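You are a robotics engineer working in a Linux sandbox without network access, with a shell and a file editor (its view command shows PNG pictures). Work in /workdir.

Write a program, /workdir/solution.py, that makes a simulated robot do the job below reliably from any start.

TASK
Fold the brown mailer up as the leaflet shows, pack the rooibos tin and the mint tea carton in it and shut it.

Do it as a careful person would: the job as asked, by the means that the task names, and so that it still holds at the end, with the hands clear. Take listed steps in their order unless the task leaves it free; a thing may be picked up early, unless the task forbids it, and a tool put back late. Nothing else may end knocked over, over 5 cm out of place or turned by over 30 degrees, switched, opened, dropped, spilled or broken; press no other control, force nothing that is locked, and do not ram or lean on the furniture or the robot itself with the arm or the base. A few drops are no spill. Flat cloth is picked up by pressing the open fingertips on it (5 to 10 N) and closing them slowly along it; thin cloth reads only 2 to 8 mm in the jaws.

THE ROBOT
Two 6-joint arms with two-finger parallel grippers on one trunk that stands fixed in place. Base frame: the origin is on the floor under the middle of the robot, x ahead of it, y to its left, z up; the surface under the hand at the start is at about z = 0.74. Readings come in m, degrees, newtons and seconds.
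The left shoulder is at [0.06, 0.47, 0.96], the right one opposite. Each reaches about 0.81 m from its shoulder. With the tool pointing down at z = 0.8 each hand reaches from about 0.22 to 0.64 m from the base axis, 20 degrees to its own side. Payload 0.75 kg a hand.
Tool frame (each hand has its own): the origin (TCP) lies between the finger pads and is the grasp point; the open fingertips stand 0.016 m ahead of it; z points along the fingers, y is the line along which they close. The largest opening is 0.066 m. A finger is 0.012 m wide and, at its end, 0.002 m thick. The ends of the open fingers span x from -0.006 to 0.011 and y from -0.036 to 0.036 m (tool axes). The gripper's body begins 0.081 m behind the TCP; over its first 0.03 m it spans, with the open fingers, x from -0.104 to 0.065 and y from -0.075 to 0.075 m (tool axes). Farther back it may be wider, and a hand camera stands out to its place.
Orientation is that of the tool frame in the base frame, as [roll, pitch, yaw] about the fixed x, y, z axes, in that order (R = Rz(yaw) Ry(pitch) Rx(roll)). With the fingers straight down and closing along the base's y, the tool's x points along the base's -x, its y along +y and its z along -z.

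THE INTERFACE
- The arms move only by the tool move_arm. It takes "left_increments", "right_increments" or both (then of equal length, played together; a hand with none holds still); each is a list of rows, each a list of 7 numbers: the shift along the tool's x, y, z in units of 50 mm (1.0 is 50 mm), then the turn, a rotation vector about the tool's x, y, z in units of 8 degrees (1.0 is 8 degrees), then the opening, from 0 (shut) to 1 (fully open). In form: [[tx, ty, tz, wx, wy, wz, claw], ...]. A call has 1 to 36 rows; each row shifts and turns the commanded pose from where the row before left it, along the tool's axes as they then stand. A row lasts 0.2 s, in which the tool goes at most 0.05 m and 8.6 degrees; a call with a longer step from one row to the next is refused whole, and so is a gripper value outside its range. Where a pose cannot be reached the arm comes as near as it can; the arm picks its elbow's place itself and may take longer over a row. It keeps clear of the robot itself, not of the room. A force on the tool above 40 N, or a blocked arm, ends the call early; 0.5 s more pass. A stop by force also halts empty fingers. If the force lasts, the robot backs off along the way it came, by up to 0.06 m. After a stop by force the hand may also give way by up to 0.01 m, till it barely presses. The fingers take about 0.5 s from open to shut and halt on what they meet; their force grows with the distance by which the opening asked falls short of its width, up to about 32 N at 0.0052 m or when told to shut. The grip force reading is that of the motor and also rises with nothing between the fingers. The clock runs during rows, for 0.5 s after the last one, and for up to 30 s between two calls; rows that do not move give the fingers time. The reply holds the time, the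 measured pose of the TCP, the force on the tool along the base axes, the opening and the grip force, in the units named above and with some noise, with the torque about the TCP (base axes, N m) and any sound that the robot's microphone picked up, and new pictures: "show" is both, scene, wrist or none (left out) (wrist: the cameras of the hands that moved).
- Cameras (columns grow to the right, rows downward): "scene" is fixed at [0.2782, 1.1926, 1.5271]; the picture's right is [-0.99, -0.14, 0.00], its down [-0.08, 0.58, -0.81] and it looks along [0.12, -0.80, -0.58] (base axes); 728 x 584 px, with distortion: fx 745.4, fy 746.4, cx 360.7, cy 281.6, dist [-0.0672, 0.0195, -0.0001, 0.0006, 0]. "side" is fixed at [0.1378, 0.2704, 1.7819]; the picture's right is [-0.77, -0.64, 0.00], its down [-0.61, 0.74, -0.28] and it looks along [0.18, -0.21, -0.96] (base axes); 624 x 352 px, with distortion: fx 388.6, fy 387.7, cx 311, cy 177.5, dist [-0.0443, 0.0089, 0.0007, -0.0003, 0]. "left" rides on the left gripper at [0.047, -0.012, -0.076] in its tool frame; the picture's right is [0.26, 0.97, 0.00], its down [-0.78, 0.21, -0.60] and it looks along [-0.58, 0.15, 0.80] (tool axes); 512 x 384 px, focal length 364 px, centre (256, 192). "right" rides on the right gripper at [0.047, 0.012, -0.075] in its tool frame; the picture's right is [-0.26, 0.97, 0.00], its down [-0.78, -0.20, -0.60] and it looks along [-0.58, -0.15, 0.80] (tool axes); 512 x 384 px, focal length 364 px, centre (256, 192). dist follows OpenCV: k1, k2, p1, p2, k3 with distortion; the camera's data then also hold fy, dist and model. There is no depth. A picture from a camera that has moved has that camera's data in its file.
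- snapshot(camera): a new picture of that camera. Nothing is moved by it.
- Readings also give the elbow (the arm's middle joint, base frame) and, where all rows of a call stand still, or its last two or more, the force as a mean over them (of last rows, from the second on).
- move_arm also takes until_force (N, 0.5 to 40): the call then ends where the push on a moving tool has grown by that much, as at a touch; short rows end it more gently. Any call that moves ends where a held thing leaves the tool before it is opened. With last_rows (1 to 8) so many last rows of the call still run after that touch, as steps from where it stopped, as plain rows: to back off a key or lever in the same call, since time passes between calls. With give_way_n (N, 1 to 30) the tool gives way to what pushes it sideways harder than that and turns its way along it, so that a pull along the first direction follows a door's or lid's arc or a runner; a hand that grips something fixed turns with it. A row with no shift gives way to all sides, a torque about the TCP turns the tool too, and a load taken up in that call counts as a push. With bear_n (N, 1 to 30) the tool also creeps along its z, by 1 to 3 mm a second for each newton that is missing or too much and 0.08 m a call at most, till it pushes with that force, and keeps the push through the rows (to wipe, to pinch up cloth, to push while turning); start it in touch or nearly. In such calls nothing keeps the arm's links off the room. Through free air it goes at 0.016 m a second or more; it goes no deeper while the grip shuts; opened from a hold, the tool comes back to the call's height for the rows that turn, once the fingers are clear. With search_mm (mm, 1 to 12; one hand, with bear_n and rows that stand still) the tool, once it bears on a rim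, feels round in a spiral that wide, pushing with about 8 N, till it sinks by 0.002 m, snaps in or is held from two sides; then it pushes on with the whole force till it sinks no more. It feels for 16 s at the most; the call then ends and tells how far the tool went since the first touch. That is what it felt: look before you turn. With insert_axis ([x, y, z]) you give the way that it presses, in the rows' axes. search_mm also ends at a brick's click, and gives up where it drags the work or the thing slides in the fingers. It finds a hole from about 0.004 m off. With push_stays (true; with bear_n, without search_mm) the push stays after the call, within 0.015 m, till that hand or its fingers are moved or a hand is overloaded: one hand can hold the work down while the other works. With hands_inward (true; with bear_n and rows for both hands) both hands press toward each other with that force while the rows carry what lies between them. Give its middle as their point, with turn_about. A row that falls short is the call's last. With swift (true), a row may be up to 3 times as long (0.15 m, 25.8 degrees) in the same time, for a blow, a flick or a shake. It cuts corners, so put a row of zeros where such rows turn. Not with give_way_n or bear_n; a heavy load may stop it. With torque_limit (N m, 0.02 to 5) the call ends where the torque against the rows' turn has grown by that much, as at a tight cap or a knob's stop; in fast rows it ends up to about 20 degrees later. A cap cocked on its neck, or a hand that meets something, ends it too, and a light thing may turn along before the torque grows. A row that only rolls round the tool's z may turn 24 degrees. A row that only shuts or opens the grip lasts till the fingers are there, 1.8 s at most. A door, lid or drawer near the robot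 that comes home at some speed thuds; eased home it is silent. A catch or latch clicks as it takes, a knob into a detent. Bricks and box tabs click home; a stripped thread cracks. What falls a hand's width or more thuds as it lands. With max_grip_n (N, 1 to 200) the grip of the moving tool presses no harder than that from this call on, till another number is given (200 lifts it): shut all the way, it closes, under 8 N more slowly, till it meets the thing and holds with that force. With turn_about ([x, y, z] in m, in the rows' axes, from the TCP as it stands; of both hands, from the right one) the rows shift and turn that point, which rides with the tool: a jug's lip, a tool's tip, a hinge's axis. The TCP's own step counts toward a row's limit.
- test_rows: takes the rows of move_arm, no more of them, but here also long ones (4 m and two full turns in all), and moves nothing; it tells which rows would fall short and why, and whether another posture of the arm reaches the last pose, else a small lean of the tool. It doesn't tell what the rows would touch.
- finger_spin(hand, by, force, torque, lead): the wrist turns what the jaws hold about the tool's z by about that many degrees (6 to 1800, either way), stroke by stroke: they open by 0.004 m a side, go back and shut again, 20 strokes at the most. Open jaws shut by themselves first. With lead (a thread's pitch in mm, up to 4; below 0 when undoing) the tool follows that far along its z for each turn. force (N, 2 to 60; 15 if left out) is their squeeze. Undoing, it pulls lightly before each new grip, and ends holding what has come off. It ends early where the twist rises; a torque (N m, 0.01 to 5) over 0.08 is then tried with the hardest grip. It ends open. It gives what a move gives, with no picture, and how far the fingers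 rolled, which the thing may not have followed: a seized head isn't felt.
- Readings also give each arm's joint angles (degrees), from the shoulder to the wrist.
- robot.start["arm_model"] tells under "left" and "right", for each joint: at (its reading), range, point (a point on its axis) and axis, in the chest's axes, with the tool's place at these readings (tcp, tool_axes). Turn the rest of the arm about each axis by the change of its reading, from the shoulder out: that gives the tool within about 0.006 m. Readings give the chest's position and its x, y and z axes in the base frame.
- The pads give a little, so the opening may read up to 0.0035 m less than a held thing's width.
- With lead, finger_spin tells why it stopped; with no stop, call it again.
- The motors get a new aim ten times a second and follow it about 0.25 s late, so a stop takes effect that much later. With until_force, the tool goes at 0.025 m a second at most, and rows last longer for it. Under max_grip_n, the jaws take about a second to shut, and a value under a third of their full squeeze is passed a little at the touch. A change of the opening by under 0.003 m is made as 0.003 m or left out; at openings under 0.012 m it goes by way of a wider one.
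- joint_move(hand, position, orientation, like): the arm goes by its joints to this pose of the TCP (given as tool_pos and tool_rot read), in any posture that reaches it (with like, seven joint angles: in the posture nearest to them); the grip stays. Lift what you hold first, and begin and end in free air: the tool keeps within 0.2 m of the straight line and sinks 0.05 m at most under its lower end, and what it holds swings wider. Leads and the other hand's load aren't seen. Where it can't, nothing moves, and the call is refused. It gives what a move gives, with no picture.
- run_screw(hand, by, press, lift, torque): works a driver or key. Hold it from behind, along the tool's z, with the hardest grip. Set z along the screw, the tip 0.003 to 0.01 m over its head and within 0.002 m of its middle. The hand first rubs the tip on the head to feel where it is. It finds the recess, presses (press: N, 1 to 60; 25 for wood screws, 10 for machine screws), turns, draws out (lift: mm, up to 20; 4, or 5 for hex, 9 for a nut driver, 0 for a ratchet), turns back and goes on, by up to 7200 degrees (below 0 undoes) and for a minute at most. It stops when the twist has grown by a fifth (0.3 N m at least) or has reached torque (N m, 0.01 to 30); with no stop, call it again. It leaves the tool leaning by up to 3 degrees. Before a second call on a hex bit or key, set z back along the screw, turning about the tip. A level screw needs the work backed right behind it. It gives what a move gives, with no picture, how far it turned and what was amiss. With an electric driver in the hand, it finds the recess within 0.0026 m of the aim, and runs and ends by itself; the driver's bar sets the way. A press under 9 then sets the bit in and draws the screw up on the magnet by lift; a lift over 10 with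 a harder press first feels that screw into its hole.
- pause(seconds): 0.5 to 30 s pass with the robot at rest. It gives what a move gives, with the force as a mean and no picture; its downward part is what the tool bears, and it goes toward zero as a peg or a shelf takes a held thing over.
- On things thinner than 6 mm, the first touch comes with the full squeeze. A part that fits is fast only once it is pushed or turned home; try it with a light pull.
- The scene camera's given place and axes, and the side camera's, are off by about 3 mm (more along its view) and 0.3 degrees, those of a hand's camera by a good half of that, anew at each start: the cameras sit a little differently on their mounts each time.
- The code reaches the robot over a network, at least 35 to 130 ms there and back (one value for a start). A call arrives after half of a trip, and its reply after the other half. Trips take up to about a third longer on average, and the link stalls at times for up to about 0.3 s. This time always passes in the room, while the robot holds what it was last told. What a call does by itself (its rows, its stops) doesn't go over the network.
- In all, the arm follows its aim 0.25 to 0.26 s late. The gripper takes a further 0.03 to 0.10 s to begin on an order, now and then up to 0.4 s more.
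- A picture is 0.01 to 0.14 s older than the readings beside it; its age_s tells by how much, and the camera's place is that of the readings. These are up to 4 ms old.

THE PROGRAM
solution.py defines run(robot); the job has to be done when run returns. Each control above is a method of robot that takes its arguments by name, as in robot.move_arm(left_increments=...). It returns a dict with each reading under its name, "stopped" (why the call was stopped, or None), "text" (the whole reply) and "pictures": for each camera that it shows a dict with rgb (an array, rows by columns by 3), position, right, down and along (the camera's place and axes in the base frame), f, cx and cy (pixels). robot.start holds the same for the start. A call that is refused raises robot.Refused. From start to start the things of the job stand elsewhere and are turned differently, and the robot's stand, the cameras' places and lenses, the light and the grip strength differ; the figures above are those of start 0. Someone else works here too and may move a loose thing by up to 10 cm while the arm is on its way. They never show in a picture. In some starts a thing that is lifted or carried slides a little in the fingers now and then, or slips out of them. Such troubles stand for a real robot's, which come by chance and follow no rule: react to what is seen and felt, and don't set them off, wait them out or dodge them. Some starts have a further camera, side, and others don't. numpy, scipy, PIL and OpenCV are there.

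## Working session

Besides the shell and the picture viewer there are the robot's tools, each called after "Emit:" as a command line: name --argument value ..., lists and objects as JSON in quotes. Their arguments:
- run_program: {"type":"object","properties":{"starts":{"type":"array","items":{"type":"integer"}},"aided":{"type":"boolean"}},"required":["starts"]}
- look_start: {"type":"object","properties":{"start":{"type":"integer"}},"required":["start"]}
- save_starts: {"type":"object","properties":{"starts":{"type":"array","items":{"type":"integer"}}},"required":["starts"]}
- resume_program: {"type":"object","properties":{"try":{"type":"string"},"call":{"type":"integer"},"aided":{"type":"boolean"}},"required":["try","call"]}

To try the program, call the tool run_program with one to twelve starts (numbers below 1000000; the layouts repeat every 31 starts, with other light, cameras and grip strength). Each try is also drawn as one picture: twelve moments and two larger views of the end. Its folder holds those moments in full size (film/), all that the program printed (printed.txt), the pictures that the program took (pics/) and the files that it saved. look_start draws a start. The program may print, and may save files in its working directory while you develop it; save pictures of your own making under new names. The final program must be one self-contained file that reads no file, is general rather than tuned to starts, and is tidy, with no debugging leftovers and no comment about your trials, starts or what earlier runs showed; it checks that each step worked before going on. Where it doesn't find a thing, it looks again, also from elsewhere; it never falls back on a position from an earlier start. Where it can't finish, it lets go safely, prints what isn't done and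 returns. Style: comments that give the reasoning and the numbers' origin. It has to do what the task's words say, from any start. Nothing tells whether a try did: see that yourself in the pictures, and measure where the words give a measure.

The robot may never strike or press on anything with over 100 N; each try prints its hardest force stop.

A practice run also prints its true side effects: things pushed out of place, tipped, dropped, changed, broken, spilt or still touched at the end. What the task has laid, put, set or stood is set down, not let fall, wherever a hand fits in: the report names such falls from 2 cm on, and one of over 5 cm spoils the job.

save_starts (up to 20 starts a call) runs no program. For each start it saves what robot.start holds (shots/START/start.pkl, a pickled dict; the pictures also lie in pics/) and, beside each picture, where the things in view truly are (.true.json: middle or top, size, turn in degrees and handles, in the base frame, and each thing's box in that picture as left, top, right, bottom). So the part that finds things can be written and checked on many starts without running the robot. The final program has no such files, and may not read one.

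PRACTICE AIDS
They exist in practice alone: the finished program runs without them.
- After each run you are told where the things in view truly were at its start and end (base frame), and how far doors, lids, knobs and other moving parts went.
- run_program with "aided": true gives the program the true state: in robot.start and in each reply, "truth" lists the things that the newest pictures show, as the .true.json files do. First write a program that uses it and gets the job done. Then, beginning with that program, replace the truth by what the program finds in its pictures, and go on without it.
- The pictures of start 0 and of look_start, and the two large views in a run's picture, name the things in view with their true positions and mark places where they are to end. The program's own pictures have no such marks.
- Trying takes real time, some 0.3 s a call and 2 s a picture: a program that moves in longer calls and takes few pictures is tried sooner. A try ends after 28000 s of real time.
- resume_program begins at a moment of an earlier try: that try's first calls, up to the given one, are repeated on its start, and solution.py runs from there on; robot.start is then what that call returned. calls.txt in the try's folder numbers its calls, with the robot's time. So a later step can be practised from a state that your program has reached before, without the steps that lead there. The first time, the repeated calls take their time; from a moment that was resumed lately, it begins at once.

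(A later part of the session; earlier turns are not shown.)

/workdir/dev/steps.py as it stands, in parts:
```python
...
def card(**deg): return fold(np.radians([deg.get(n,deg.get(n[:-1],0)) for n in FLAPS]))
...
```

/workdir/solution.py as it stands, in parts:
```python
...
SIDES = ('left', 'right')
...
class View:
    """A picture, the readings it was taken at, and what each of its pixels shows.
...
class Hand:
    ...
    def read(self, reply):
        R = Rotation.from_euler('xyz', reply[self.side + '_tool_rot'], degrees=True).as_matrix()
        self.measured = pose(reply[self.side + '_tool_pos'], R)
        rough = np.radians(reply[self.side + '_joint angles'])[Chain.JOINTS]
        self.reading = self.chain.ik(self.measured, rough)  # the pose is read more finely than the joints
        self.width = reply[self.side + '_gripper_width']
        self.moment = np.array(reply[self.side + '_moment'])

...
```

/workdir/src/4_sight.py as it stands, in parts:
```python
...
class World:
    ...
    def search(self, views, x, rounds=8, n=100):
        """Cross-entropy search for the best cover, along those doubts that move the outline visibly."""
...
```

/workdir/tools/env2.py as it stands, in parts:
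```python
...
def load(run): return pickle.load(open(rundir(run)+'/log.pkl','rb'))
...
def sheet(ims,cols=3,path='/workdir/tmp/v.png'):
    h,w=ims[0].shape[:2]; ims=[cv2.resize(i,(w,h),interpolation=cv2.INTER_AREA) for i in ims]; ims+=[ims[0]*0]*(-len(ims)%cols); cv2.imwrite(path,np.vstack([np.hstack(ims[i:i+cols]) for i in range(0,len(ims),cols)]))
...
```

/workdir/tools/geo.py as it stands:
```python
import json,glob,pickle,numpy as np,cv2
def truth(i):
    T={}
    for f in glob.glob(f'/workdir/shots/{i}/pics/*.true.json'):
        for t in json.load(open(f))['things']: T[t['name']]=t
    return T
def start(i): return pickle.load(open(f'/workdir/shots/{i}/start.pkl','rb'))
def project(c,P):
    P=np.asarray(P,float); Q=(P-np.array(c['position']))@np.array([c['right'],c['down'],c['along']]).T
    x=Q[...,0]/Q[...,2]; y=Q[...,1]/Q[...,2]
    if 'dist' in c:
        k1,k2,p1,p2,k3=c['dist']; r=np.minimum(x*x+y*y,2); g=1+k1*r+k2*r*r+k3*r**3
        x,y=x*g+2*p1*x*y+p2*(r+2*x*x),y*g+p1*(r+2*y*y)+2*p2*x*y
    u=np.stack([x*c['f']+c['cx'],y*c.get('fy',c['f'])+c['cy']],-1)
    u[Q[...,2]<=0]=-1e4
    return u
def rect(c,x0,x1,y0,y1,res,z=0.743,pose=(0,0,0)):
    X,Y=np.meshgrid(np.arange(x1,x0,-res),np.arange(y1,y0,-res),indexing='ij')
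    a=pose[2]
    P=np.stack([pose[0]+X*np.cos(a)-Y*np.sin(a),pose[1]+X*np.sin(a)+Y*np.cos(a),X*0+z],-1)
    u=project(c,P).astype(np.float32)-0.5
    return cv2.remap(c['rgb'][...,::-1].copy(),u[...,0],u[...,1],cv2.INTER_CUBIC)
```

```bash
cd /workdir && python3 tools/build.py "until=raise the back" tries=1 && cat tools/build.py && python3 - <<'E'
exec(open('/workdir/tools/env2.py').read())
import json
tints={}
ims=[]
for f in sorted(glob.glob('runs/102_start167/pics/*.png'))[:20]:
    name=f.split('_')[-1][:-4]
    p=json.load(open(f[:-4]+'.json')); p['rgb']=cv2.imread(f)[...,::-1].copy()
    if name in SIDES:
        p.setdefault('f',364);p.setdefault('cx',256);p.setdefault('cy',192)
    v=View(name,p,tints,None,0.0659)
    print(f[-14:],tints.get(name),'card %.2f table %.2f'%(v.card.mean(),v.table.mean()))
    im=p['rgb'][...,::-1].copy(); im[v.card]=(0,140,255); im[v.table]=(0,200,0); ims.append(cv2.resize(im,(384,288)))
sheet(ims,5)
E
```

```text
# build.py [final] [resume=RUN:CALL] [spy=func:rows,...] [until=text] [extra=file]
import sys,glob,pickle,base64
A=dict((a.split('=',1)+[''])[:2] for a in sys.argv[1:])
src=''.join(open(f).read() for f in sorted(glob.glob('/workdir/src/[1-8]_*.py')))
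if 'final' not in A:
    st=arm=None
    if 'resume' in A:
        run,n=A['resume'].split(':'); R=sorted(glob.glob(f'/workdir/runs/{run}*'))[0]
        st=base64.b64encode([l for l in pickle.load(open(R+'/log.pkl','rb')) if l['n']==int(n)][0]['state']).decode()
        arm=pickle.load(open(f"/workdir/shots/{int(R.split('start')[1].split('_')[0])%31}/start.pkl",'rb'))['arm_model']
    spy={k:int(v) for k,v in (x.split(':') for x in A.get('spy','').split(',') if x)}
    if 'tries' in A: src=src.replace('            for _ in range(5):\n                if not done():','            for _ in range(%s):\n                if not done():'%A['tries'])
    if 'extra' in A: src+='\n'+open(A['extra']).read()
    src+=open('/workdir/dev/hook.py').read()+f"STATE={st!r}\nARM={arm!r}\nSPY={spy!r}\nUNTIL={A.get('until')!r}\n"
compile(src,'solution.py','exec'); open('/workdir/solution.py','w').write(src)
s/000_left.png [-0.168 -0.047] card 0.18 table 0.38
/000_right.png None card 0.03 table 0.00
/000_scene.png [-0.146 -0.071] card 0.10 table 0.17
s/000_side.png [-0.148 -0.085] card 0.09 table 0.21
/002_scene.png [-0.146 -0.071] card 0.10 table 0.16
s/003_side.png [-0.148 -0.085] card 0.08 table 0.21
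s/004_left.png [-0.168 -0.047] card 0.15 table 0.53
/005_right.png None card 0.02 table 0.00
s/007_left.png [-0.168 -0.047] card 0.08 table 0.64
/008_right.png None card 0.00 table 0.00
s/011_left.png [-0.168 -0.047] card 0.06 table 0.66
/012_right.png None card 0.00 table 0.00
s/014_left.png [-0.168 -0.047] card 0.11 table 0.58
/015_right.png None card 0.00 table 0.00
s/018_left.png [-0.168 -0.047] card 0.24 table 0.51
/019_right.png None card 0.00 table 0.00
/021_scene.png [-0.146 -0.071] card 0.10 table 0.18
s/022_side.png [-0.148 -0.085] card 0.09 table 0.20
s/023_left.png [-0.168 -0.047] card 0.27 table 0.41
/024_right.png None card 0.00 table 0.00
```

View /workdir/tmp/v.png

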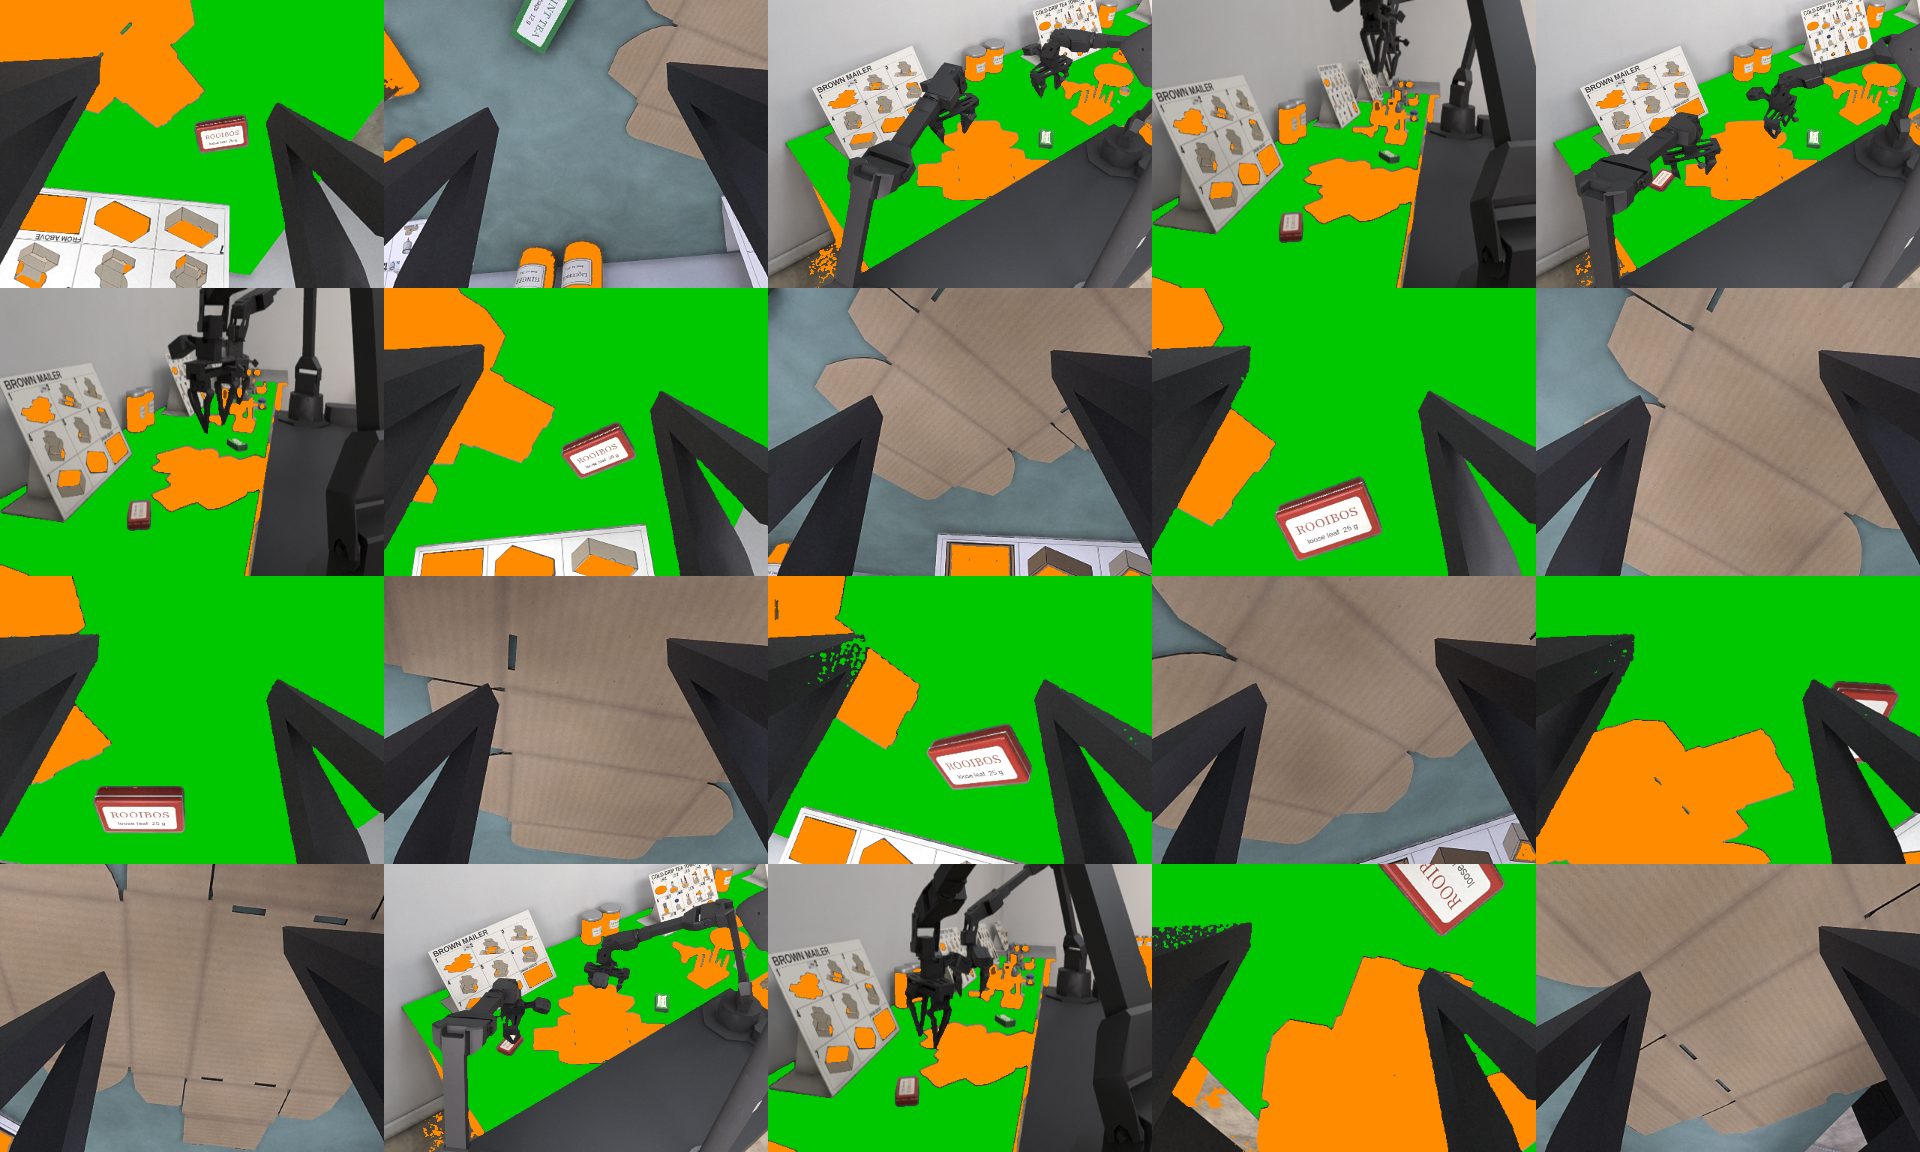

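```bash
cd /workdir && cat > tools/casts.py <<'E'
import glob,cv2,numpy as np,pickle,re,json
from scipy.ndimage import gaussian_filter
F={}
for f in sorted(glob.glob('/workdir/runs/*/pics/000_*.png'))+sorted(glob.glob('/workdir/shots/*/pics/000_*.png')):
    m=re.search(r'start(\d+)/',f) or re.search(r'shots/(\d+)/',f)
    if not m: continue
    F[(int(m[1]),f.split('_')[-1][:-4])]=f
def colour(f):
    rgb=cv2.imread(f)[...,::-1]
    logs=np.log(cv2.GaussianBlur(rgb.astype(np.float32),(0,0),0.7)+4)
    return logs[...,1],cv2.GaussianBlur(np.dstack([logs[...,0]-logs[...,1],logs[...,2]-logs[...,1]]),(0,0),1.0)
if __name__=='__main__':
    out={}
    for k,f in F.items():
        light,c=colour(f); r,b=c.transpose(2,0,1)
        g=(abs(r+0.17)<0.15)&(abs(r+b+0.29)<0.11)&(light>np.log(70))
        old=np.median(c[g],0) if g.mean()>0.03 else None
        ok=light>np.log(60)
        H=np.histogram2d(r[ok],b[ok],bins=160,range=[(-.8,.8)]*2)[0]/r.size
        out[k]=(old,g.mean(),H.astype(np.float32))
    pickle.dump(out,open('/workdir/tmp/casts.pkl','wb')); print(len(out),len({k[0] for k in out}))
    print([k for k,v in out.items() if v[0] is None])
E
python3 tools/casts.py
```

```text
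516 129
[(145, 'side'), (620009, 'right'), (167, 'right')]
```

Emit:
save_starts --starts '[700000,700001,700002,700003,700004,700005,700006,700007,700008,700009,700010,700011,700012,700013,700014,700015,700016,700017,700018,700019]'

```text
shots/700000: start.pkl, pics/000_scene.true.json, pics/000_right.true.json, pics/000_left.true.json, pics/000_side.true.json
shots/700001: start.pkl, pics/000_scene.true.json, pics/000_right.true.json, pics/000_left.true.json, pics/000_side.true.json
shots/700002: start.pkl, pics/000_scene.true.json, pics/000_right.true.json, pics/000_left.true.json, pics/000_side.true.json
shots/700003: start.pkl, pics/000_scene.true.json, pics/000_right.true.json, pics/000_left.true.json, pics/000_side.true.json
shots/700004: start.pkl, pics/000_scene.true.json, pics/000_right.true.json, pics/000_left.true.json, pics/000_side.true.json
shots/700005: start.pkl, pics/000_scene.true.json, pics/000_right.true.json, pics/000_left.true.json, pics/000_side.true.json
shots/700006: start.pkl, pics/000_scene.true.json, pics/000_right.true.json, pics/000_left.true.json, pics/000_side.true.json
shots/700007: start.pkl, pics/000_scene.true.json, pics/000_right.true.json, pics/000_left.true.json, pics/000_side.true.json
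shots/700008: start.pkl, pics/000_scene.true.json, pics/000_right.true.json, pics/000_left.true.json, pics/000_side.true.json
shots/700009: start.pkl, pics/000_scene.true.json, pics/000_right.true.json, pics/000_left.true.json, pics/000_side.true.json
shots/700010: start.pkl, pics/000_scene.true.json, pics/000_right.true.json, pics/000_left.true.json, pics/000_side.true.json
shots/700011: start.pkl, pics/000_scene.true.json, pics/000_right.true.json, pics/000_left.true.json, pics/000_side.true.json
shots/700012: start.pkl, pics/000_scene.true.json, pics/000_right.true.json, pics/000_left.true.json, pics/000_side.true.json
shots/700013: start.pkl, pics/000_scene.true.json, pics/000_right.true.json, pics/000_left.true.json, pics/000_side.true.json
shots/700014: start.pkl, pics/000_scene.true.json, pics/000_right.true.json, pics/000_left.true.json, pics/000_side.true.json
shots/700015: start.pkl, pics/000_scene.true.json, pics/000_right.true.json, pics/000_left.true.json, pics/000_side.true.json
shots/700016: start.pkl, pics/000_scene.true.json, pics/000_right.true.json, pics/000_left.true.json, pics/000_side.true.json
shots/700017: start.pkl, pics/000_scene.true.json, pics/000_right.true.json, pics/000_left.true.json, pics/000_side.true.json
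shots/700018: start.pkl, pics/000_scene.true.json, pics/000_right.true.json, pics/000_left.true.json, pics/000_side.true.json
shots/700019: start.pkl, pics/000_scene.true.json, pics/000_right.true.json, pics/000_left.true.json, pics/000_side.true.json
```

Emit:
save_starts --starts '[700020,700021,700022,700023,700024,700025,700026,700027,700028,700029,700030,700031,700032,700033,700034,700035,700036,700037,700038,700039]'

```text
shots/700020: start.pkl, pics/000_scene.true.json, pics/000_right.true.json, pics/000_left.true.json, pics/000_side.true.json
shots/700021: start.pkl, pics/000_scene.true.json, pics/000_right.true.json, pics/000_left.true.json, pics/000_side.true.json
shots/700022: start.pkl, pics/000_scene.true.json, pics/000_right.true.json, pics/000_left.true.json, pics/000_side.true.json
shots/700023: start.pkl, pics/000_scene.true.json, pics/000_right.true.json, pics/000_left.true.json, pics/000_side.true.json
shots/700024: start.pkl, pics/000_scene.true.json, pics/000_right.true.json, pics/000_left.true.json, pics/000_side.true.json
shots/700025: start.pkl, pics/000_scene.true.json, pics/000_right.true.json, pics/000_left.true.json, pics/000_side.true.json
shots/700026: start.pkl, pics/000_scene.true.json, pics/000_right.true.json, pics/000_left.true.json, pics/000_side.true.json
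shots/700027: start.pkl, pics/000_scene.true.json, pics/000_right.true.json, pics/000_left.true.json, pics/000_side.true.json
shots/700028: start.pkl, pics/000_scene.true.json, pics/000_right.true.json, pics/000_left.true.json, pics/000_side.true.json
shots/700029: start.pkl, pics/000_scene.true.json, pics/000_right.true.json, pics/000_left.true.json, pics/000_side.true.json
shots/700030: start.pkl, pics/000_scene.true.json, pics/000_right.true.json, pics/000_left.true.json, pics/000_side.true.json
shots/700031: start.pkl, pics/000_scene.true.json, pics/000_right.true.json, pics/000_left.true.json, pics/000_side.true.json
shots/700032: start.pkl, pics/000_scene.true.json, pics/000_right.true.json, pics/000_left.true.json, pics/000_side.true.json
shots/700033: start.pkl, pics/000_scene.true.json, pics/000_right.true.json, pics/000_left.true.json, pics/000_side.true.json
shots/700034: start.pkl, pics/000_scene.true.json, pics/000_right.true.json, pics/000_left.true.json, pics/000_side.true.json
shots/700035: start.pkl, pics/000_scene.true.json, pics/000_right.true.json, pics/000_left.true.json, pics/000_side.true.json
shots/700036: start.pkl, pics/000_scene.true.json, pics/000_right.true.json, pics/000_left.true.json, pics/000_side.true.json
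shots/700037: start.pkl, pics/000_scene.true.json, pics/000_right.true.json, pics/000_left.true.json, pics/000_side.true.json
shots/700038: start.pkl, pics/000_scene.true.json, pics/000_right.true.json, pics/000_left.true.json, pics/000_side.true.json
shots/700039: start.pkl, pics/000_scene.true.json, pics/000_right.true.json, pics/000_left.true.json, pics/000_side.true.json
```

Emit:
save_starts --starts '[700040,700041,700042,700043,700044,700045,700046,700047,700048,700049,700050,700051,700052,700053,700054,700055,700056,700057,700058,700059]'

```text
shots/700040: start.pkl, pics/000_scene.true.json, pics/000_right.true.json, pics/000_left.true.json, pics/000_side.true.json
shots/700041: start.pkl, pics/000_scene.true.json, pics/000_right.true.json, pics/000_left.true.json, pics/000_side.true.json
shots/700042: start.pkl, pics/000_scene.true.json, pics/000_right.true.json, pics/000_left.true.json, pics/000_side.true.json
shots/700043: start.pkl, pics/000_scene.true.json, pics/000_right.true.json, pics/000_left.true.json, pics/000_side.true.json
shots/700044: start.pkl, pics/000_scene.true.json, pics/000_right.true.json, pics/000_left.true.json, pics/000_side.true.json
shots/700045: start.pkl, pics/000_scene.true.json, pics/000_right.true.json, pics/000_left.true.json, pics/000_side.true.json
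shots/700046: start.pkl, pics/000_scene.true.json, pics/000_right.true.json, pics/000_left.true.json, pics/000_side.true.json
shots/700047: start.pkl, pics/000_scene.true.json, pics/000_right.true.json, pics/000_left.true.json, pics/000_side.true.json
shots/700048: start.pkl, pics/000_scene.true.json, pics/000_right.true.json, pics/000_left.true.json, pics/000_side.true.json
shots/700049: start.pkl, pics/000_scene.true.json, pics/000_right.true.json, pics/000_left.true.json, pics/000_side.true.json
shots/700050: start.pkl, pics/000_scene.true.json, pics/000_right.true.json, pics/000_left.true.json, pics/000_side.true.json
shots/700051: start.pkl, pics/000_scene.true.json, pics/000_right.true.json, pics/000_left.true.json, pics/000_side.true.json
shots/700052: start.pkl, pics/000_scene.true.json, pics/000_right.true.json, pics/000_left.true.json, pics/000_side.true.json
shots/700053: start.pkl, pics/000_scene.true.json, pics/000_right.true.json, pics/000_left.true.json, pics/000_side.true.json
shots/700054: start.pkl, pics/000_scene.true.json, pics/000_right.true.json, pics/000_left.true.json, pics/000_side.true.json
shots/700055: start.pkl, pics/000_scene.true.json, pics/000_right.true.json, pics/000_left.true.json, pics/000_side.true.json
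shots/700056: start.pkl, pics/000_scene.true.json, pics/000_right.true.json, pics/000_left.true.json, pics/000_side.true.json
shots/700057: start.pkl, pics/000_scene.true.json, pics/000_right.true.json, pics/000_left.true.json, pics/000_side.true.json
shots/700058: start.pkl, pics/000_scene.true.json, pics/000_right.true.json, pics/000_left.true.json, pics/000_side.true.json
shots/700059: start.pkl, pics/000_scene.true.json, pics/000_right.true.json, pics/000_left.true.json, pics/000_side.true.json
```

Emit:
save_starts --starts '[700060,700061,700062,700063,700064,700065,700066,700067,700068,700069,700070,700071,700072,700073,700074,700075,700076,700077,700078,700079]'

```text
shots/700060: start.pkl, pics/000_scene.true.json, pics/000_right.true.json, pics/000_left.true.json, pics/000_side.true.json
shots/700061: start.pkl, pics/000_scene.true.json, pics/000_right.true.json, pics/000_left.true.json, pics/000_side.true.json
shots/700062: start.pkl, pics/000_scene.true.json, pics/000_right.true.json, pics/000_left.true.json, pics/000_side.true.json
shots/700063: start.pkl, pics/000_scene.true.json, pics/000_right.true.json, pics/000_left.true.json, pics/000_side.true.json
shots/700064: start.pkl, pics/000_scene.true.json, pics/000_right.true.json, pics/000_left.true.json, pics/000_side.true.json
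shots/700065: start.pkl, pics/000_scene.true.json, pics/000_right.true.json, pics/000_left.true.json, pics/000_side.true.json
shots/700066: start.pkl, pics/000_scene.true.json, pics/000_right.true.json, pics/000_left.true.json, pics/000_side.true.json
shots/700067: start.pkl, pics/000_scene.true.json, pics/000_right.true.json, pics/000_left.true.json, pics/000_side.true.json
shots/700068: start.pkl, pics/000_scene.true.json, pics/000_right.true.json, pics/000_left.true.json, pics/000_side.true.json
shots/700069: start.pkl, pics/000_scene.true.json, pics/000_right.true.json, pics/000_left.true.json, pics/000_side.true.json
shots/700070: start.pkl, pics/000_scene.true.json, pics/000_right.true.json, pics/000_left.true.json, pics/000_side.true.json
shots/700071: start.pkl, pics/000_scene.true.json, pics/000_right.true.json, pics/000_left.true.json, pics/000_side.true.json
shots/700072: start.pkl, pics/000_scene.true.json, pics/000_right.true.json, pics/000_left.true.json, pics/000_side.true.json
shots/700073: start.pkl, pics/000_scene.true.json, pics/000_right.true.json, pics/000_left.true.json, pics/000_side.true.json
shots/700074: start.pkl, pics/000_scene.true.json, pics/000_right.true.json, pics/000_left.true.json, pics/000_side.true.json
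shots/700075: start.pkl, pics/000_scene.true.json, pics/000_right.true.json, pics/000_left.true.json, pics/000_side.true.json
shots/700076: start.pkl, pics/000_scene.true.json, pics/000_right.true.json, pics/000_left.true.json, pics/000_side.true.json
shots/700077: start.pkl, pics/000_scene.true.json, pics/000_right.true.json, pics/000_left.true.json, pics/000_side.true.json
shots/700078: start.pkl, pics/000_scene.true.json, pics/000_right.true.json, pics/000_left.true.json, pics/000_side.true.json
shots/700079: start.pkl, pics/000_scene.true.json, pics/000_right.true.json, pics/000_left.true.json, pics/000_side.true.json
```

Emit:
save_starts --starts '[700080,700081,700082,700083,700084,700085,700086,700087,700088,700089,700090,700091,700092,700093,700094,700095,700096,700097,700098,700099]'

```text
shots/700080: start.pkl, pics/000_scene.true.json, pics/000_right.true.json, pics/000_left.true.json, pics/000_side.true.json
shots/700081: start.pkl, pics/000_scene.true.json, pics/000_right.true.json, pics/000_left.true.json, pics/000_side.true.json
shots/700082: start.pkl, pics/000_scene.true.json, pics/000_right.true.json, pics/000_left.true.json, pics/000_side.true.json
shots/700083: start.pkl, pics/000_scene.true.json, pics/000_right.true.json, pics/000_left.true.json, pics/000_side.true.json
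shots/700084: start.pkl, pics/000_scene.true.json, pics/000_right.true.json, pics/000_left.true.json, pics/000_side.true.json
shots/700085: start.pkl, pics/000_scene.true.json, pics/000_right.true.json, pics/000_left.true.json, pics/000_side.true.json
shots/700086: start.pkl, pics/000_scene.true.json, pics/000_right.true.json, pics/000_left.true.json, pics/000_side.true.json
shots/700087: start.pkl, pics/000_scene.true.json, pics/000_right.true.json, pics/000_left.true.json, pics/000_side.true.json
shots/700088: start.pkl, pics/000_scene.true.json, pics/000_right.true.json, pics/000_left.true.json, pics/000_side.true.json
shots/700089: start.pkl, pics/000_scene.true.json, pics/000_right.true.json, pics/000_left.true.json, pics/000_side.true.json
shots/700090: start.pkl, pics/000_scene.true.json, pics/000_right.true.json, pics/000_left.true.json, pics/000_side.true.json
shots/700091: start.pkl, pics/000_scene.true.json, pics/000_right.true.json, pics/000_left.true.json, pics/000_side.true.json
shots/700092: start.pkl, pics/000_scene.true.json, pics/000_right.true.json, pics/000_left.true.json, pics/000_side.true.json
shots/700093: start.pkl, pics/000_scene.true.json, pics/000_right.true.json, pics/000_left.true.json, pics/000_side.true.json
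shots/700094: start.pkl, pics/000_scene.true.json, pics/000_right.true.json, pics/000_left.true.json, pics/000_side.true.json
shots/700095: start.pkl, pics/000_scene.true.json, pics/000_right.true.json, pics/000_left.true.json, pics/000_side.true.json
shots/700096: start.pkl, pics/000_scene.true.json, pics/000_right.true.json, pics/000_left.true.json, pics/000_side.true.json
shots/700097: start.pkl, pics/000_scene.true.json, pics/000_right.true.json, pics/000_left.true.json, pics/000_side.true.json
shots/700098: start.pkl, pics/000_scene.true.json, pics/000_right.true.json, pics/000_left.true.json, pics/000_side.true.json
shots/700099: start.pkl, pics/000_scene.true.json, pics/000_right.true.json, pics/000_left.true.json, pics/000_side.true.json
```

Emit:
save_starts --starts '[700100,700101,700102,700103,700104,700105,700106,700107,700108,700109,700110,700111,700112,700113,700114,700115,700116,700117,700118,700119]'

```text
shots/700100: start.pkl, pics/000_scene.true.json, pics/000_right.true.json, pics/000_left.true.json, pics/000_side.true.json
shots/700101: start.pkl, pics/000_scene.true.json, pics/000_right.true.json, pics/000_left.true.json, pics/000_side.true.json
shots/700102: start.pkl, pics/000_scene.true.json, pics/000_right.true.json, pics/000_left.true.json, pics/000_side.true.json
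shots/700103: start.pkl, pics/000_scene.true.json, pics/000_right.true.json, pics/000_left.true.json, pics/000_side.true.json
shots/700104: start.pkl, pics/000_scene.true.json, pics/000_right.true.json, pics/000_left.true.json, pics/000_side.true.json
shots/700105: start.pkl, pics/000_scene.true.json, pics/000_right.true.json, pics/000_left.true.json, pics/000_side.true.json
shots/700106: start.pkl, pics/000_scene.true.json, pics/000_right.true.json, pics/000_left.true.json, pics/000_side.true.json
shots/700107: start.pkl, pics/000_scene.true.json, pics/000_right.true.json, pics/000_left.true.json, pics/000_side.true.json
shots/700108: start.pkl, pics/000_scene.true.json, pics/000_right.true.json, pics/000_left.true.json, pics/000_side.true.json
shots/700109: start.pkl, pics/000_scene.true.json, pics/000_right.true.json, pics/000_left.true.json, pics/000_side.true.json
shots/700110: start.pkl, pics/000_scene.true.json, pics/000_right.true.json, pics/000_left.true.json, pics/000_side.true.json
shots/700111: start.pkl, pics/000_scene.true.json, pics/000_right.true.json, pics/000_left.true.json, pics/000_side.true.json
shots/700112: start.pkl, pics/000_scene.true.json, pics/000_right.true.json, pics/000_left.true.json, pics/000_side.true.json
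shots/700113: start.pkl, pics/000_scene.true.json, pics/000_right.true.json, pics/000_left.true.json, pics/000_side.true.json
shots/700114: start.pkl, pics/000_scene.true.json, pics/000_right.true.json, pics/000_left.true.json, pics/000_side.true.json
shots/700115: start.pkl, pics/000_scene.true.json, pics/000_right.true.json, pics/000_left.true.json, pics/000_side.true.json
shots/700116: start.pkl, pics/000_scene.true.json, pics/000_right.true.json, pics/000_left.true.json, pics/000_side.true.json
shots/700117: start.pkl, pics/000_scene.true.json, pics/000_right.true.json, pics/000_left.true.json, pics/000_side.true.json
shots/700118: start.pkl, pics/000_scene.true.json, pics/000_right.true.json, pics/000_left.true.json, pics/000_side.true.json
shots/700119: start.pkl, pics/000_scene.true.json, pics/000_right.true.json, pics/000_left.true.json, pics/000_side.true.json
```

```bash
cd /workdir && python3 tools/casts.py && cat > tmp/c2.py <<'E'
import pickle,numpy as np,cv2
from scipy.ndimage import uniform_filter,maximum_filter
np.set_printoptions(precision=3,suppress=True,linewidth=200)
D=pickle.load(open('/workdir/tmp/casts.pkl','rb')); c=np.arange(160)*.01-.795
rows=[]
for k,(old,g,H) in D.items():
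    S=uniform_filter(H.astype(float),9)*81; G=cv2.GaussianBlur(H,(0,0),2)
    pk=np.argwhere((G==maximum_filter(G,9))&(S>0.005))
    P=[(c[i],c[j],S[i,j]) for i,j in pk]
    big=[p for p in P if p[2]>0.03]
    new=np.array(big[0]) if big else np.array([np.nan]*3)
    rows.append((k,old,new,P))
N=np.array([r[2] for r in rows])
for cam in ('left','right','scene','side'):
    m=np.array([r[0][1]==cam for r in rows]); print(cam,m.sum(),np.nanpercentile(N[m],[0,1,5,50,95,99,100],axis=0).T,sep='\n')
for k,old,new,P in rows:
    if old is None or not abs(old-new[:2]).max()<0.03: print(k,old,new,[tuple(np.round(p,3).tolist()) for p in P])
E
python3 tmp/c2.py
```

```text
996 249
[(145, 'side'), (620009, 'right'), (167, 'right'), (700095, 'scene')]
left
249
[[-0.275 -0.241 -0.201 -0.145 -0.085 -0.065 -0.005]
 [-0.215 -0.2   -0.175 -0.115 -0.055 -0.04  -0.005]
 [ 0.226  0.238  0.297  0.373  0.475  0.514  0.518]]
right
249
[[-0.265 -0.245 -0.205 -0.145 -0.085 -0.06  -0.045]
 [-0.215 -0.205 -0.175 -0.115 -0.065 -0.035  0.035]
 [ 0.186  0.233  0.269  0.371  0.504  0.544  0.547]]
scene
249
[[-0.255 -0.225 -0.205 -0.135 -0.079 -0.045 -0.015]
 [-0.225 -0.2   -0.181 -0.115 -0.059 -0.03  -0.015]
 [ 0.088  0.109  0.144  0.236  0.316  0.36   0.376]]
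side
249
[[-0.245 -0.22  -0.195 -0.145 -0.085 -0.045  0.045]
 [-0.235 -0.2   -0.185 -0.115 -0.065 -0.035 -0.005]
 [ 0.049  0.062  0.098  0.186  0.245  0.273  0.279]]
(145, 'side') None [ 0.045 -0.235  0.121] [(0.045, -0.235, 0.121), (0.195, -0.145, 0.527), (0.305, -0.305, 0.029), (0.345, -0.395, 0.036), (0.435, -0.515, 0.027)]
(620009, 'right') None [-0.115 -0.205  0.186] [(-0.115, -0.205, 0.186), (0.065, -0.135, 0.087), (0.135, -0.255, 0.023), (0.215, -0.385, 0.156)]
(167, 'right') None [-0.165  0.035  0.502] [(-0.165, 0.035, 0.502), (-0.015, 0.105, 0.077), (0.135, -0.115, 0.115), (0.225, -0.245, 0.023)]
(700095, 'scene') None [-0.015 -0.145  0.282] [(-0.015, -0.145, 0.282), (0.105, -0.025, 0.206), (0.185, -0.185, 0.102), (0.265, -0.305, 0.074), (0.395, -0.405, 0.016), (0.455, -0.625, 0.007)]
```

```bash
cd /workdir && cat > tmp/c3.py <<'E'
import sys; sys.path.insert(0,'/workdir/tools')
from casts import *
from scipy.ndimage import uniform_filter,maximum_filter
np.set_printoptions(precision=3,suppress=True,linewidth=200)
c=np.arange(160)*.01-.795; R={}
for k,f in F.items():
    light,col=colour(f); r,b=col.transpose(2,0,1); ok=light>np.log(40)
    H=np.histogram2d(r[ok],b[ok],bins=160,range=[(-.8,.8)]*2)[0]/r.size
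    S=uniform_filter(H,9)*81; G=cv2.GaussianBlur(H,(0,0),2)
    pk=np.argwhere((G==maximum_filter(G,9))&(S>0.003)); P=np.array([(c[i],c[j],S[i,j]) for i,j in pk])
    t=P[P[:,2]>0.03][0,:2]; tab=(abs(col-t)<.085).all(2)&ok; t=np.median(col[tab],0); tab=(abs(col-t)<.085).all(2)&ok
    d=np.linalg.norm(P[:,:2]-t-(.305,-.17),axis=1); cd=P[d.argmin(),:2]; cm=(abs(col-cd)<.05).all(2)&ok
    good=d.min()<.12 and cm.mean()>.02
    core=cv2.erode(np.uint8(tab),np.ones((9,9),np.uint8))>0
    g=cv2.imread(f)[...,1].astype(np.float32); grain=np.std((g-cv2.GaussianBlur(g,(0,0),2))[core])
    R[k]=[*t,*np.exp(np.percentile(light[core],[5,50,95])),*(np.median(col[cm],0)-t if good else (np.nan,)*2),np.exp(np.median(light[cm])) if good else np.nan,*np.std(col[core],0),grain,np.percentile(g,99.5)]
pickle.dump(R,open('/workdir/tmp/c3.pkl','wb'))
N=np.array(list(R.values())); K=list(R)
for cam in (('left','right'),('scene',),('side',)):
    m=np.array([k[1] in cam for k in K]); print(cam)
    for i,n in enumerate('r b L5 L50 L95 dr db Lcard sr sb grain top'.split()):
        v=np.where(m,N[:,i],np.nan); print(f'{n:6}',np.nanpercentile(v,[0,1,5,50,95,99,100]),K[np.nanargmin(v)],K[np.nanargmax(v)])
E
python3 tmp/c3.py
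```

```text
('left', 'right')
r      [-0.273 -0.251 -0.201 -0.143 -0.084 -0.063 -0.003] (700048, 'left') (700014, 'left')
b      [-0.218 -0.205 -0.179 -0.12  -0.058 -0.037  0.04 ] (0, 'left') (167, 'right')
L5     [ 49.559  81.374  86.874 108.259 136.059 148.77  159.804] (620009, 'right') (138, 'left')
L50    [ 60.741 100.28  107.675 130.876 161.503 175.682 191.52 ] (620009, 'right') (700049, 'right')
L95    [ 68.993 110.536 119.056 145.264 180.277 192.319 254.234] (620009, 'right') (700049, 'right')
dr     [0.279 0.283 0.288 0.304 0.319 0.324 0.371] (138, 'left') (22, 'right')
db     [-0.263 -0.178 -0.174 -0.166 -0.155 -0.151 -0.147] (700099, 'right') (620015, 'left')
Lcard  [ 63.892 104.142 113.361 137.293 168.929 178.827 194.677] (620009, 'right') (1, 'left')
sr     [0.006 0.006 0.006 0.008 0.011 0.016 0.018] (700068, 'right') (700021, 'left')
sb     [0.004 0.004 0.005 0.007 0.011 0.014 0.023] (165, 'left') (700014, 'left')
grain  [0.738 0.784 0.879 1.323 2.328 2.47  2.617] (133, 'left') (620021, 'right')
top    [112.    166.97  188.    229.484 255.    255.    255.   ] (620009, 'right') (1, 'left')
('scene',)
r      [-0.257 -0.23  -0.206 -0.14  -0.08  -0.046 -0.016] (28, 'scene') (700095, 'scene')
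b      [-0.221 -0.199 -0.179 -0.116 -0.062 -0.031 -0.016] (700045, 'scene') (163, 'scene')
L5     [ 55.364  68.491  77.259  98.79  119.703 132.004 141.696] (700086, 'scene') (700072, 'scene')
L50    [ 89.397 100.276 108.387 129.385 156.64  165.594 179.702] (700028, 'scene') (4, 'scene')
L95    [100.553 117.618 127.28  147.446 178.282 194.248 205.683] (700097, 'scene') (4, 'scene')
dr     [0.265 0.275 0.284 0.301 0.313 0.317 0.318] (118, 'scene') (114, 'scene')
db     [-0.18  -0.173 -0.17  -0.162 -0.152 -0.136 -0.074] (104, 'scene') (25, 'scene')
Lcard  [ 79.695 100.601 113.503 134.601 162.754 174.325 190.294] (118, 'scene') (25, 'scene')
sr     [0.006 0.007 0.007 0.009 0.013 0.017 0.02 ] (127, 'scene') (133, 'scene')
sb     [0.005 0.005 0.006 0.008 0.013 0.016 0.019] (700050, 'scene') (133, 'scene')
grain  [0.862 0.916 0.993 1.485 2.414 2.523 2.583] (700000, 'scene') (700011, 'scene')
top    [161.   178.96 198.4  231.   255.   255.   255.  ] (700097, 'scene') (30, 'scene')
('side',)
r      [-0.248 -0.219 -0.193 -0.14  -0.082 -0.044  0.044] (163, 'side') (145, 'side')
b      [-0.232 -0.202 -0.184 -0.12  -0.063 -0.037 -0.003] (145, 'side') (163, 'side')
L5     [ 49.884  57.376  72.952  97.288 124.385 137.425 161.052] (700060, 'side') (700041, 'side')
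L50    [ 88.833  89.925 103.042 126.665 153.634 170.012 184.941] (700090, 'side') (700041, 'side')
L95    [106.755 110.416 119.416 145.18  175.243 193.17  212.812] (700110, 'side') (700041, 'side')
dr     [0.258 0.27  0.285 0.301 0.313 0.318 0.38 ] (700017, 'side') (700094, 'side')
db     [-0.252 -0.171 -0.168 -0.16  -0.151 -0.146 -0.143] (700094, 'side') (107, 'side')
Lcard  [ 72.18   99.717 109.323 132.181 161.715 173.31  191.236] (700094, 'side') (700041, 'side')
sr     [0.006 0.006 0.007 0.009 0.014 0.022 0.031] (165, 'side') (700035, 'side')
sb     [0.004 0.004 0.005 0.007 0.013 0.016 0.021] (700091, 'side') (31006, 'side')
grain  [0.975 1.025 1.139 1.622 2.46  2.696 2.991] (100, 'side') (700041, 'side')
top    [158.   183.96 201.   242.   255.   255.   255.  ] (700110, 'side') (21, 'side')
```

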